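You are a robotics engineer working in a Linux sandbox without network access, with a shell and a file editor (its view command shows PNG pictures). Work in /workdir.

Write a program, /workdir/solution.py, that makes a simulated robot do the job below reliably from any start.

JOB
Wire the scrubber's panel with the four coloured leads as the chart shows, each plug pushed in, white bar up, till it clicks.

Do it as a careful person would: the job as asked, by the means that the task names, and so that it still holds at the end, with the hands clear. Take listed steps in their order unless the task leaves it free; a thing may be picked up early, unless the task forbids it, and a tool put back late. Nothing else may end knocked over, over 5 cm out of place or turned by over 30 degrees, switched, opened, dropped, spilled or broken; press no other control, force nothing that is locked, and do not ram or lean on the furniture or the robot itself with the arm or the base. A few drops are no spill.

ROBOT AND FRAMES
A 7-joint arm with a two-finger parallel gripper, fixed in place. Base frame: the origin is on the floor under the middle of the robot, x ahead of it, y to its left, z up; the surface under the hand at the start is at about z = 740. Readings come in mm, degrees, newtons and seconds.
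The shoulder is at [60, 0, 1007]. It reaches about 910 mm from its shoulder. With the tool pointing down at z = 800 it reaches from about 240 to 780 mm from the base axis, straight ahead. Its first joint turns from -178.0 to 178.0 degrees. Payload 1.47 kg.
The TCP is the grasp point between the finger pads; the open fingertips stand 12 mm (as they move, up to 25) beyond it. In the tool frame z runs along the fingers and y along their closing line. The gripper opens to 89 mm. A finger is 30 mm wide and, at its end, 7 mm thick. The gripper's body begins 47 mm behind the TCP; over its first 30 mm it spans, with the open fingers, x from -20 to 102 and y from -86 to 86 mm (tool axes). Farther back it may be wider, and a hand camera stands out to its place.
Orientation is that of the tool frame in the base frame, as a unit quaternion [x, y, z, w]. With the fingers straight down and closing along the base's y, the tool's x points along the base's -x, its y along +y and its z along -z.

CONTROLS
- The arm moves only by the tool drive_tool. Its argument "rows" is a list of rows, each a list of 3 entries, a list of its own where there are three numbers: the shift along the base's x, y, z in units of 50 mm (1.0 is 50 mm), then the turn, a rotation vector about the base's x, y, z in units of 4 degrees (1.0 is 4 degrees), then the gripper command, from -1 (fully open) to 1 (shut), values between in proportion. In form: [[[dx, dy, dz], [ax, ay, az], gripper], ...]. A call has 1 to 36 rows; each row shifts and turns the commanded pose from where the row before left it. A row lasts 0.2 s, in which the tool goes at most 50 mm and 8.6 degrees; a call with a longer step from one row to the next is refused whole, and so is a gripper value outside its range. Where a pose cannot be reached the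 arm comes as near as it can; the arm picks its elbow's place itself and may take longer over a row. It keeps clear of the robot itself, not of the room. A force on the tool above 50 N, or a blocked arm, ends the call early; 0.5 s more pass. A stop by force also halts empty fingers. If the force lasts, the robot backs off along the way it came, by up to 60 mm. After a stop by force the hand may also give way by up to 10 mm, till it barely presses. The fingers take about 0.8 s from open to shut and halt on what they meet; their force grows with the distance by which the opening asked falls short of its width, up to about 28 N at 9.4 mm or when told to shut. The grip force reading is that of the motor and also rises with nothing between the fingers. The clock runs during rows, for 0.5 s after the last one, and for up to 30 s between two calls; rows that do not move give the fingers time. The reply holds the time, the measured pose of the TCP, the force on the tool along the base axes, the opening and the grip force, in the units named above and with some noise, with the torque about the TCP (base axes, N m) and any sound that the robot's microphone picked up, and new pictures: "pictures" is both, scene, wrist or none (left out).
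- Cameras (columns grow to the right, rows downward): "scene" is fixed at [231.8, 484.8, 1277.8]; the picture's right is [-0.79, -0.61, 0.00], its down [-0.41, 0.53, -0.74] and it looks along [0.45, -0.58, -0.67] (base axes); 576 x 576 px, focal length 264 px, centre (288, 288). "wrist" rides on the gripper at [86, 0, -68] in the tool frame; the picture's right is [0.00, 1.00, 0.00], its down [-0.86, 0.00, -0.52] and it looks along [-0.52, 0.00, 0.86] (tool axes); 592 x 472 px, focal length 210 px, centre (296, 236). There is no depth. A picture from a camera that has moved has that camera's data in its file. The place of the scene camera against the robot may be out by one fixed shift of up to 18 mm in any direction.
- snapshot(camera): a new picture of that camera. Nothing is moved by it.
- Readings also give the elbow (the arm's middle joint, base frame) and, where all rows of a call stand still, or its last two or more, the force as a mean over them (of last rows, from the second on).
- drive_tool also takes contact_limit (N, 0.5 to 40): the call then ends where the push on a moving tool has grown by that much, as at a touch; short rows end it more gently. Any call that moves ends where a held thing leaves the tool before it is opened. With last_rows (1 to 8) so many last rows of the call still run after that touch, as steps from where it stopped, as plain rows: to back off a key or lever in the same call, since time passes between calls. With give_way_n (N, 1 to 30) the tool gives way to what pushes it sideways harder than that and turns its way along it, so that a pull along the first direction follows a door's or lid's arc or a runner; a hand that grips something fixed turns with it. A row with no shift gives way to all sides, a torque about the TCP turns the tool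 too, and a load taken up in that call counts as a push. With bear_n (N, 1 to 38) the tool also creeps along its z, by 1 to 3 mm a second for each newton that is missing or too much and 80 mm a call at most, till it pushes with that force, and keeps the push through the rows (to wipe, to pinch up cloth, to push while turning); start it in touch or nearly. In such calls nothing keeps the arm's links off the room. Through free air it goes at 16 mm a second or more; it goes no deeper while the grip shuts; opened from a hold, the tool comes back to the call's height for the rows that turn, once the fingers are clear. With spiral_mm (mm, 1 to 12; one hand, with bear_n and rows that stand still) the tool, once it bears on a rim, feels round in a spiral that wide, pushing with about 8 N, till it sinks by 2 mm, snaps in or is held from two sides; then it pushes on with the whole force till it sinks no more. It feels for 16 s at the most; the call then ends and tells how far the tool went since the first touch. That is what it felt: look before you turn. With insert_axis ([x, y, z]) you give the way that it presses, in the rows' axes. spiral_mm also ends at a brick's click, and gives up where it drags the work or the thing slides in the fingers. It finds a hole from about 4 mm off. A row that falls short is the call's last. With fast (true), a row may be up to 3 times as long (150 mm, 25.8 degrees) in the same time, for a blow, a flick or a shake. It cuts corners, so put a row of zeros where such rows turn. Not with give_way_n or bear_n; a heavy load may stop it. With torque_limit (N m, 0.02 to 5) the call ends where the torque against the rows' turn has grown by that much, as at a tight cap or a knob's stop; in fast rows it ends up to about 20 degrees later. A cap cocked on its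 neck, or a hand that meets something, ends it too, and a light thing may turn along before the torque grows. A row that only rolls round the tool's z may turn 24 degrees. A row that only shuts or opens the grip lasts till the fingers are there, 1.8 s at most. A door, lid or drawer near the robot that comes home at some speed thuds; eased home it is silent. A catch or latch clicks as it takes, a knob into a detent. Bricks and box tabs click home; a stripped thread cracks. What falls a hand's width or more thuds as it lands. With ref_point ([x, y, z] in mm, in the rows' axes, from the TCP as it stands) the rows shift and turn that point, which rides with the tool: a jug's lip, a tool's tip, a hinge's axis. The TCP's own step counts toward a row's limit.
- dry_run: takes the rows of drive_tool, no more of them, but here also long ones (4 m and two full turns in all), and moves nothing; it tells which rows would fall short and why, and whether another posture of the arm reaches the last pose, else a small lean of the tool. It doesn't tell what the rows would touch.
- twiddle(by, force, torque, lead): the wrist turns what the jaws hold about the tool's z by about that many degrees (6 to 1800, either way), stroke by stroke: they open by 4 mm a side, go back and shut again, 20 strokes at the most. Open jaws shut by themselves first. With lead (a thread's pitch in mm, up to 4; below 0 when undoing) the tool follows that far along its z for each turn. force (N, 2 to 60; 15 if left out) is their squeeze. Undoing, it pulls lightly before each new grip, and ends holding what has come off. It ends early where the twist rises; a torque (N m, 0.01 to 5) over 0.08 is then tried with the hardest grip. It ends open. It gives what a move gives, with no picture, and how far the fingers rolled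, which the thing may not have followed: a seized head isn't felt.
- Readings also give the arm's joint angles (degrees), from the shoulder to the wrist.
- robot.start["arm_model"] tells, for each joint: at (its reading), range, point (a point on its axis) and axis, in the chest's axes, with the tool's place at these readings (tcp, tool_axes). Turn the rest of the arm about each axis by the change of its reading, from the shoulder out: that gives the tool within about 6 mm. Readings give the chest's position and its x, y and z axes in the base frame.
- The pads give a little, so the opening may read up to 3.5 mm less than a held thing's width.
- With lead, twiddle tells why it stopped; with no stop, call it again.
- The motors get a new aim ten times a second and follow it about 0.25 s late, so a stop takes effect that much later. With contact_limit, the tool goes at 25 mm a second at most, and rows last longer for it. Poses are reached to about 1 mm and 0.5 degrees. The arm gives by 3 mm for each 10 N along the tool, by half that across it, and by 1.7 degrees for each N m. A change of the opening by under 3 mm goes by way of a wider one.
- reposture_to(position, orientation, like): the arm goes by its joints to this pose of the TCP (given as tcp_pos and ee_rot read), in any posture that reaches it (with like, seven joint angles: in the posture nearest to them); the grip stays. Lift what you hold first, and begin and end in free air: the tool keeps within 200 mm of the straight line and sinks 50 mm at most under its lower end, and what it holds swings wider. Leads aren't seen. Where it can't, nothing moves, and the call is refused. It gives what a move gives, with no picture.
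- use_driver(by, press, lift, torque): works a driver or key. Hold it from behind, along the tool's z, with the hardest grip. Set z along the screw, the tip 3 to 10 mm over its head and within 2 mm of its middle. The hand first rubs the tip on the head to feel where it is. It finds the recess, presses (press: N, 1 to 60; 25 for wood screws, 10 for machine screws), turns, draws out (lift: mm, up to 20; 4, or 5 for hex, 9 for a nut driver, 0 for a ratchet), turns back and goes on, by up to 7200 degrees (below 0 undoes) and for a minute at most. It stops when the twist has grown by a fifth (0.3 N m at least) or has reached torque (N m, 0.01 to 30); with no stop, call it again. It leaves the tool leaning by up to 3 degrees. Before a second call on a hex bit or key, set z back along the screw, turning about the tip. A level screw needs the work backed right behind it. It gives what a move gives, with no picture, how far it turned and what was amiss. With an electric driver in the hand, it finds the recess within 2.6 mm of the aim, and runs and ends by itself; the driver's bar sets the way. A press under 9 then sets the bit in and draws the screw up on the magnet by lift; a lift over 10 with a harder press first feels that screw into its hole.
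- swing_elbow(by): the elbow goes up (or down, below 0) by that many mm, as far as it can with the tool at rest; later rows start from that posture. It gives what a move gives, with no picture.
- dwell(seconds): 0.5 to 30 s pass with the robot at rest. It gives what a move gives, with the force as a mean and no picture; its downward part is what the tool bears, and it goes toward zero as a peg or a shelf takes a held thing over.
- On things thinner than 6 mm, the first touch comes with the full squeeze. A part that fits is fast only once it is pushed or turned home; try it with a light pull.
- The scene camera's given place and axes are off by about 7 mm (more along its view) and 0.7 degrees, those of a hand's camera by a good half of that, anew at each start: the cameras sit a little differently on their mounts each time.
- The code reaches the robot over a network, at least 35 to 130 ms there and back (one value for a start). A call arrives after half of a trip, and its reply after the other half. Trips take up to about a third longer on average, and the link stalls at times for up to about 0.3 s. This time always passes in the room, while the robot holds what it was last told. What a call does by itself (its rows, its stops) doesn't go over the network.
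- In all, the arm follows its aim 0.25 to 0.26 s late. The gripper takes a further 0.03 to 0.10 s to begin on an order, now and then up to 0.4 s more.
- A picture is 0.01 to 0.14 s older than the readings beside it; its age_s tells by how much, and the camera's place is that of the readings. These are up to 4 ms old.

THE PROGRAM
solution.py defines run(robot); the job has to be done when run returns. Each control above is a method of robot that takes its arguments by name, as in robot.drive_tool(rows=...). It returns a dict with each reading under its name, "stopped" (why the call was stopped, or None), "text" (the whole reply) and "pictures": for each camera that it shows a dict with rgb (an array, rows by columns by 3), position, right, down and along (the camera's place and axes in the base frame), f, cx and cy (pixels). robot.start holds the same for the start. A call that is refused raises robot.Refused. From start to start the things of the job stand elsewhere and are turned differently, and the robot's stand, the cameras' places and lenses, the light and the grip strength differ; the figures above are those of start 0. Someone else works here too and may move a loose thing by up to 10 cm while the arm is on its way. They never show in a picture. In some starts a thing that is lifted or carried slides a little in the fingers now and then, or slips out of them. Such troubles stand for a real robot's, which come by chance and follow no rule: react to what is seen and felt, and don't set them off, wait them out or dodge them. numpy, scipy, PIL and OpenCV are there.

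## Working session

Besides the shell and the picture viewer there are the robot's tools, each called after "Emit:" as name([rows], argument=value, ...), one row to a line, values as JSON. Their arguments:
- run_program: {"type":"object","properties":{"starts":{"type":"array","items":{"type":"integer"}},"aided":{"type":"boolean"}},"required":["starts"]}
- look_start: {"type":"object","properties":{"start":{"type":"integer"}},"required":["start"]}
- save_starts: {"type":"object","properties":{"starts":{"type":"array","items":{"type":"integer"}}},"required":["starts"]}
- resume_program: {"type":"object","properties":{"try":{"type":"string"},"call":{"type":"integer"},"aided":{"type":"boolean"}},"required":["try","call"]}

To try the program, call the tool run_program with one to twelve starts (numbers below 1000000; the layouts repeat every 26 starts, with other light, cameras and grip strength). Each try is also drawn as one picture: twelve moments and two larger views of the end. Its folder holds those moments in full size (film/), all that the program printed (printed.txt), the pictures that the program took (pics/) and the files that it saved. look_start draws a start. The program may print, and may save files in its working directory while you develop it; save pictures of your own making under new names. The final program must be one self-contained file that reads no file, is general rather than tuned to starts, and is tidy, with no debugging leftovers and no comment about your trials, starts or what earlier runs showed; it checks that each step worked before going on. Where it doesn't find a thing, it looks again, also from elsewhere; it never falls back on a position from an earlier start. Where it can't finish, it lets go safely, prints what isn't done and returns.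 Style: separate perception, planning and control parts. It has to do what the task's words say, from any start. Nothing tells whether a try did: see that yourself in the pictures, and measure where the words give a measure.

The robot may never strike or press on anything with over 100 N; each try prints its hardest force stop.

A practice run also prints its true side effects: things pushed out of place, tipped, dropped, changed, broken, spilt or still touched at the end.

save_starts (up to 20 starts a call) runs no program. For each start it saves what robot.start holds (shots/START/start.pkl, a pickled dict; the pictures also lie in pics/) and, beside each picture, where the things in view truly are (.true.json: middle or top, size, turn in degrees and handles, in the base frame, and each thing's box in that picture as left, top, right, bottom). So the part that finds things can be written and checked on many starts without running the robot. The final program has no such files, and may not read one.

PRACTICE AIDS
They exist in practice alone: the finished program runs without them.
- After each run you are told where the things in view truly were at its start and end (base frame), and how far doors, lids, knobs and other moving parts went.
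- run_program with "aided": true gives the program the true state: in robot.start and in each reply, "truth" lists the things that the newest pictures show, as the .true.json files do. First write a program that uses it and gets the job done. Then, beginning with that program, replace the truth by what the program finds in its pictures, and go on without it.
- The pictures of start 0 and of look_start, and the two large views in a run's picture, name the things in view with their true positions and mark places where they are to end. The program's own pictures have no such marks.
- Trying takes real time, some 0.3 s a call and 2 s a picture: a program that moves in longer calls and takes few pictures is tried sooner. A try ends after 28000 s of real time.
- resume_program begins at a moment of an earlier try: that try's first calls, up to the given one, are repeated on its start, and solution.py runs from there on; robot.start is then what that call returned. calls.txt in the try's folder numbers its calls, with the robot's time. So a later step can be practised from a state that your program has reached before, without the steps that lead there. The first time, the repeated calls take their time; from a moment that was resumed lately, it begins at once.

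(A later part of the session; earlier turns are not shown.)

View /workdir/v/c.png

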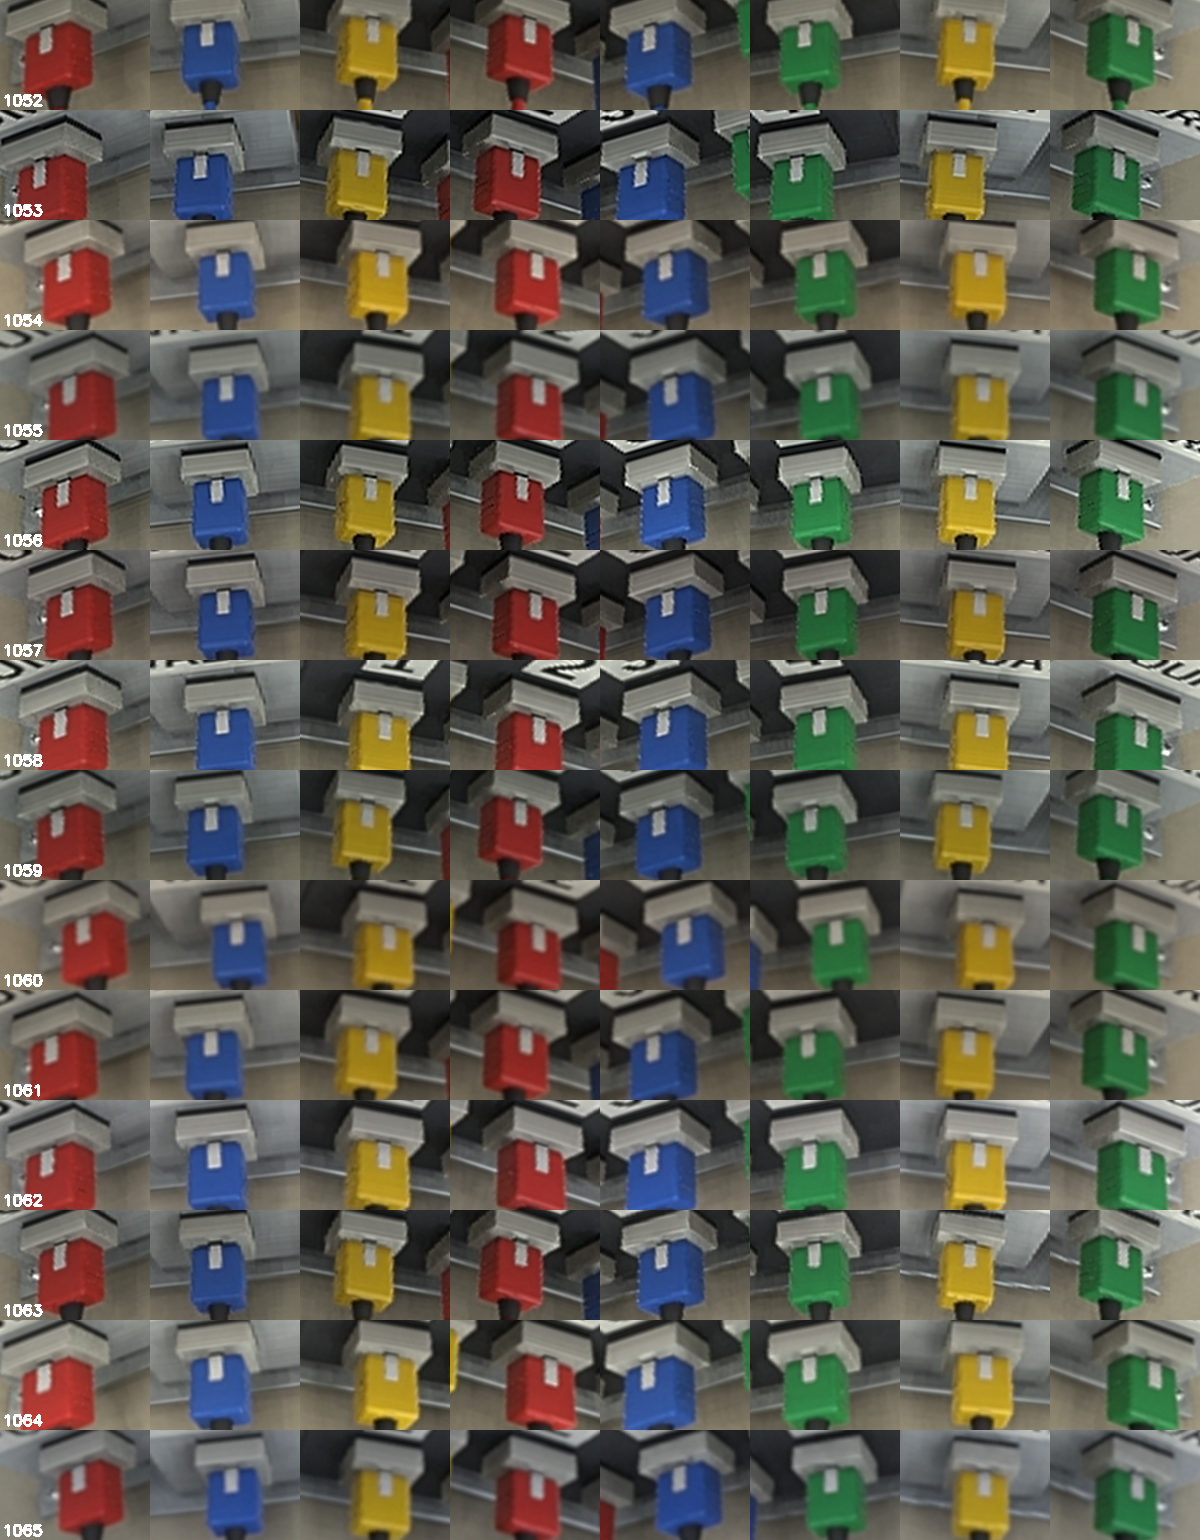

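View /workdir/runs/042_start1061/film.png

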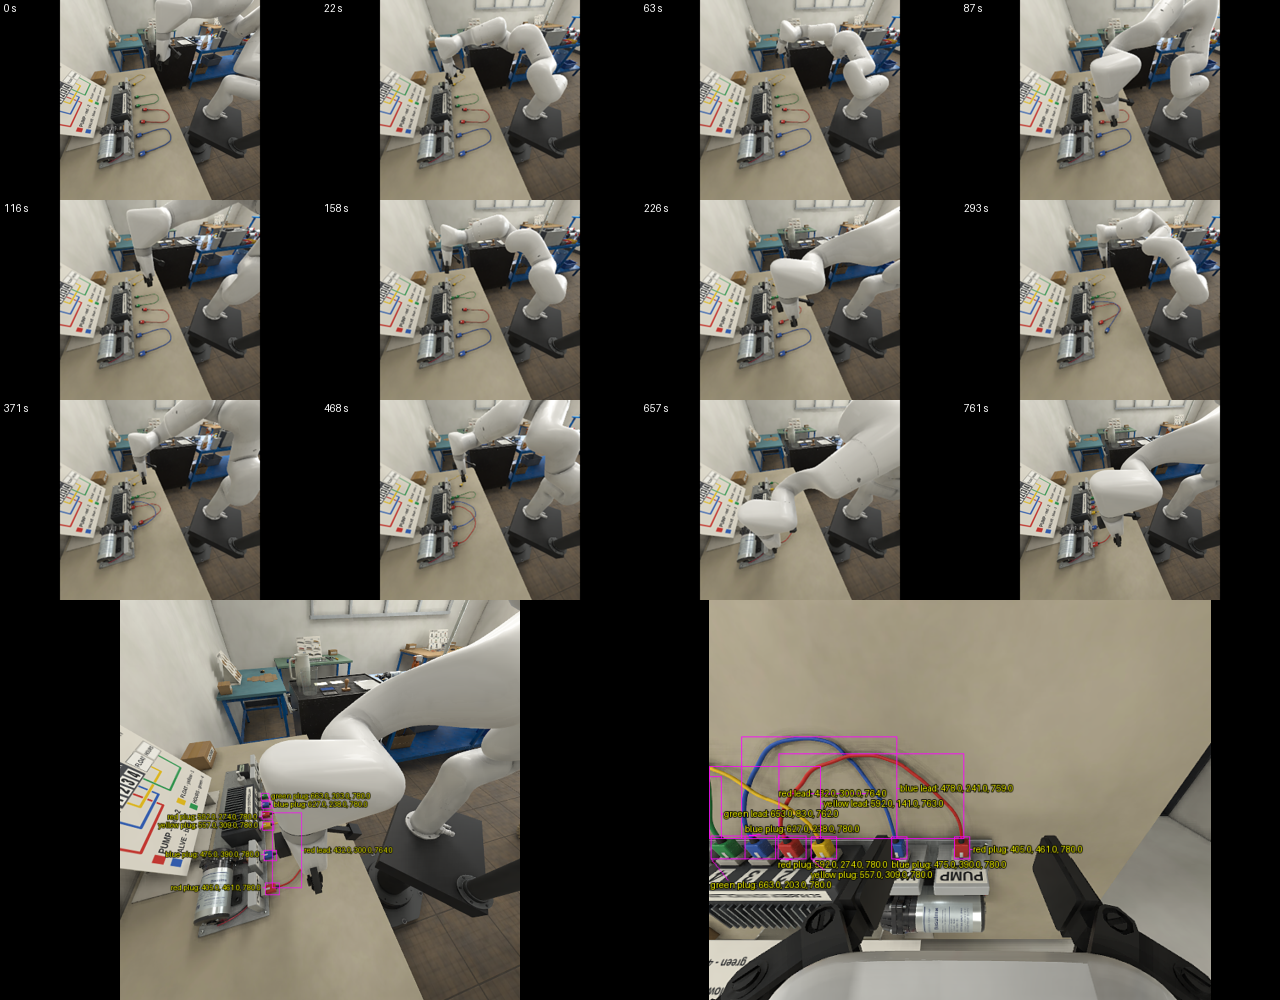

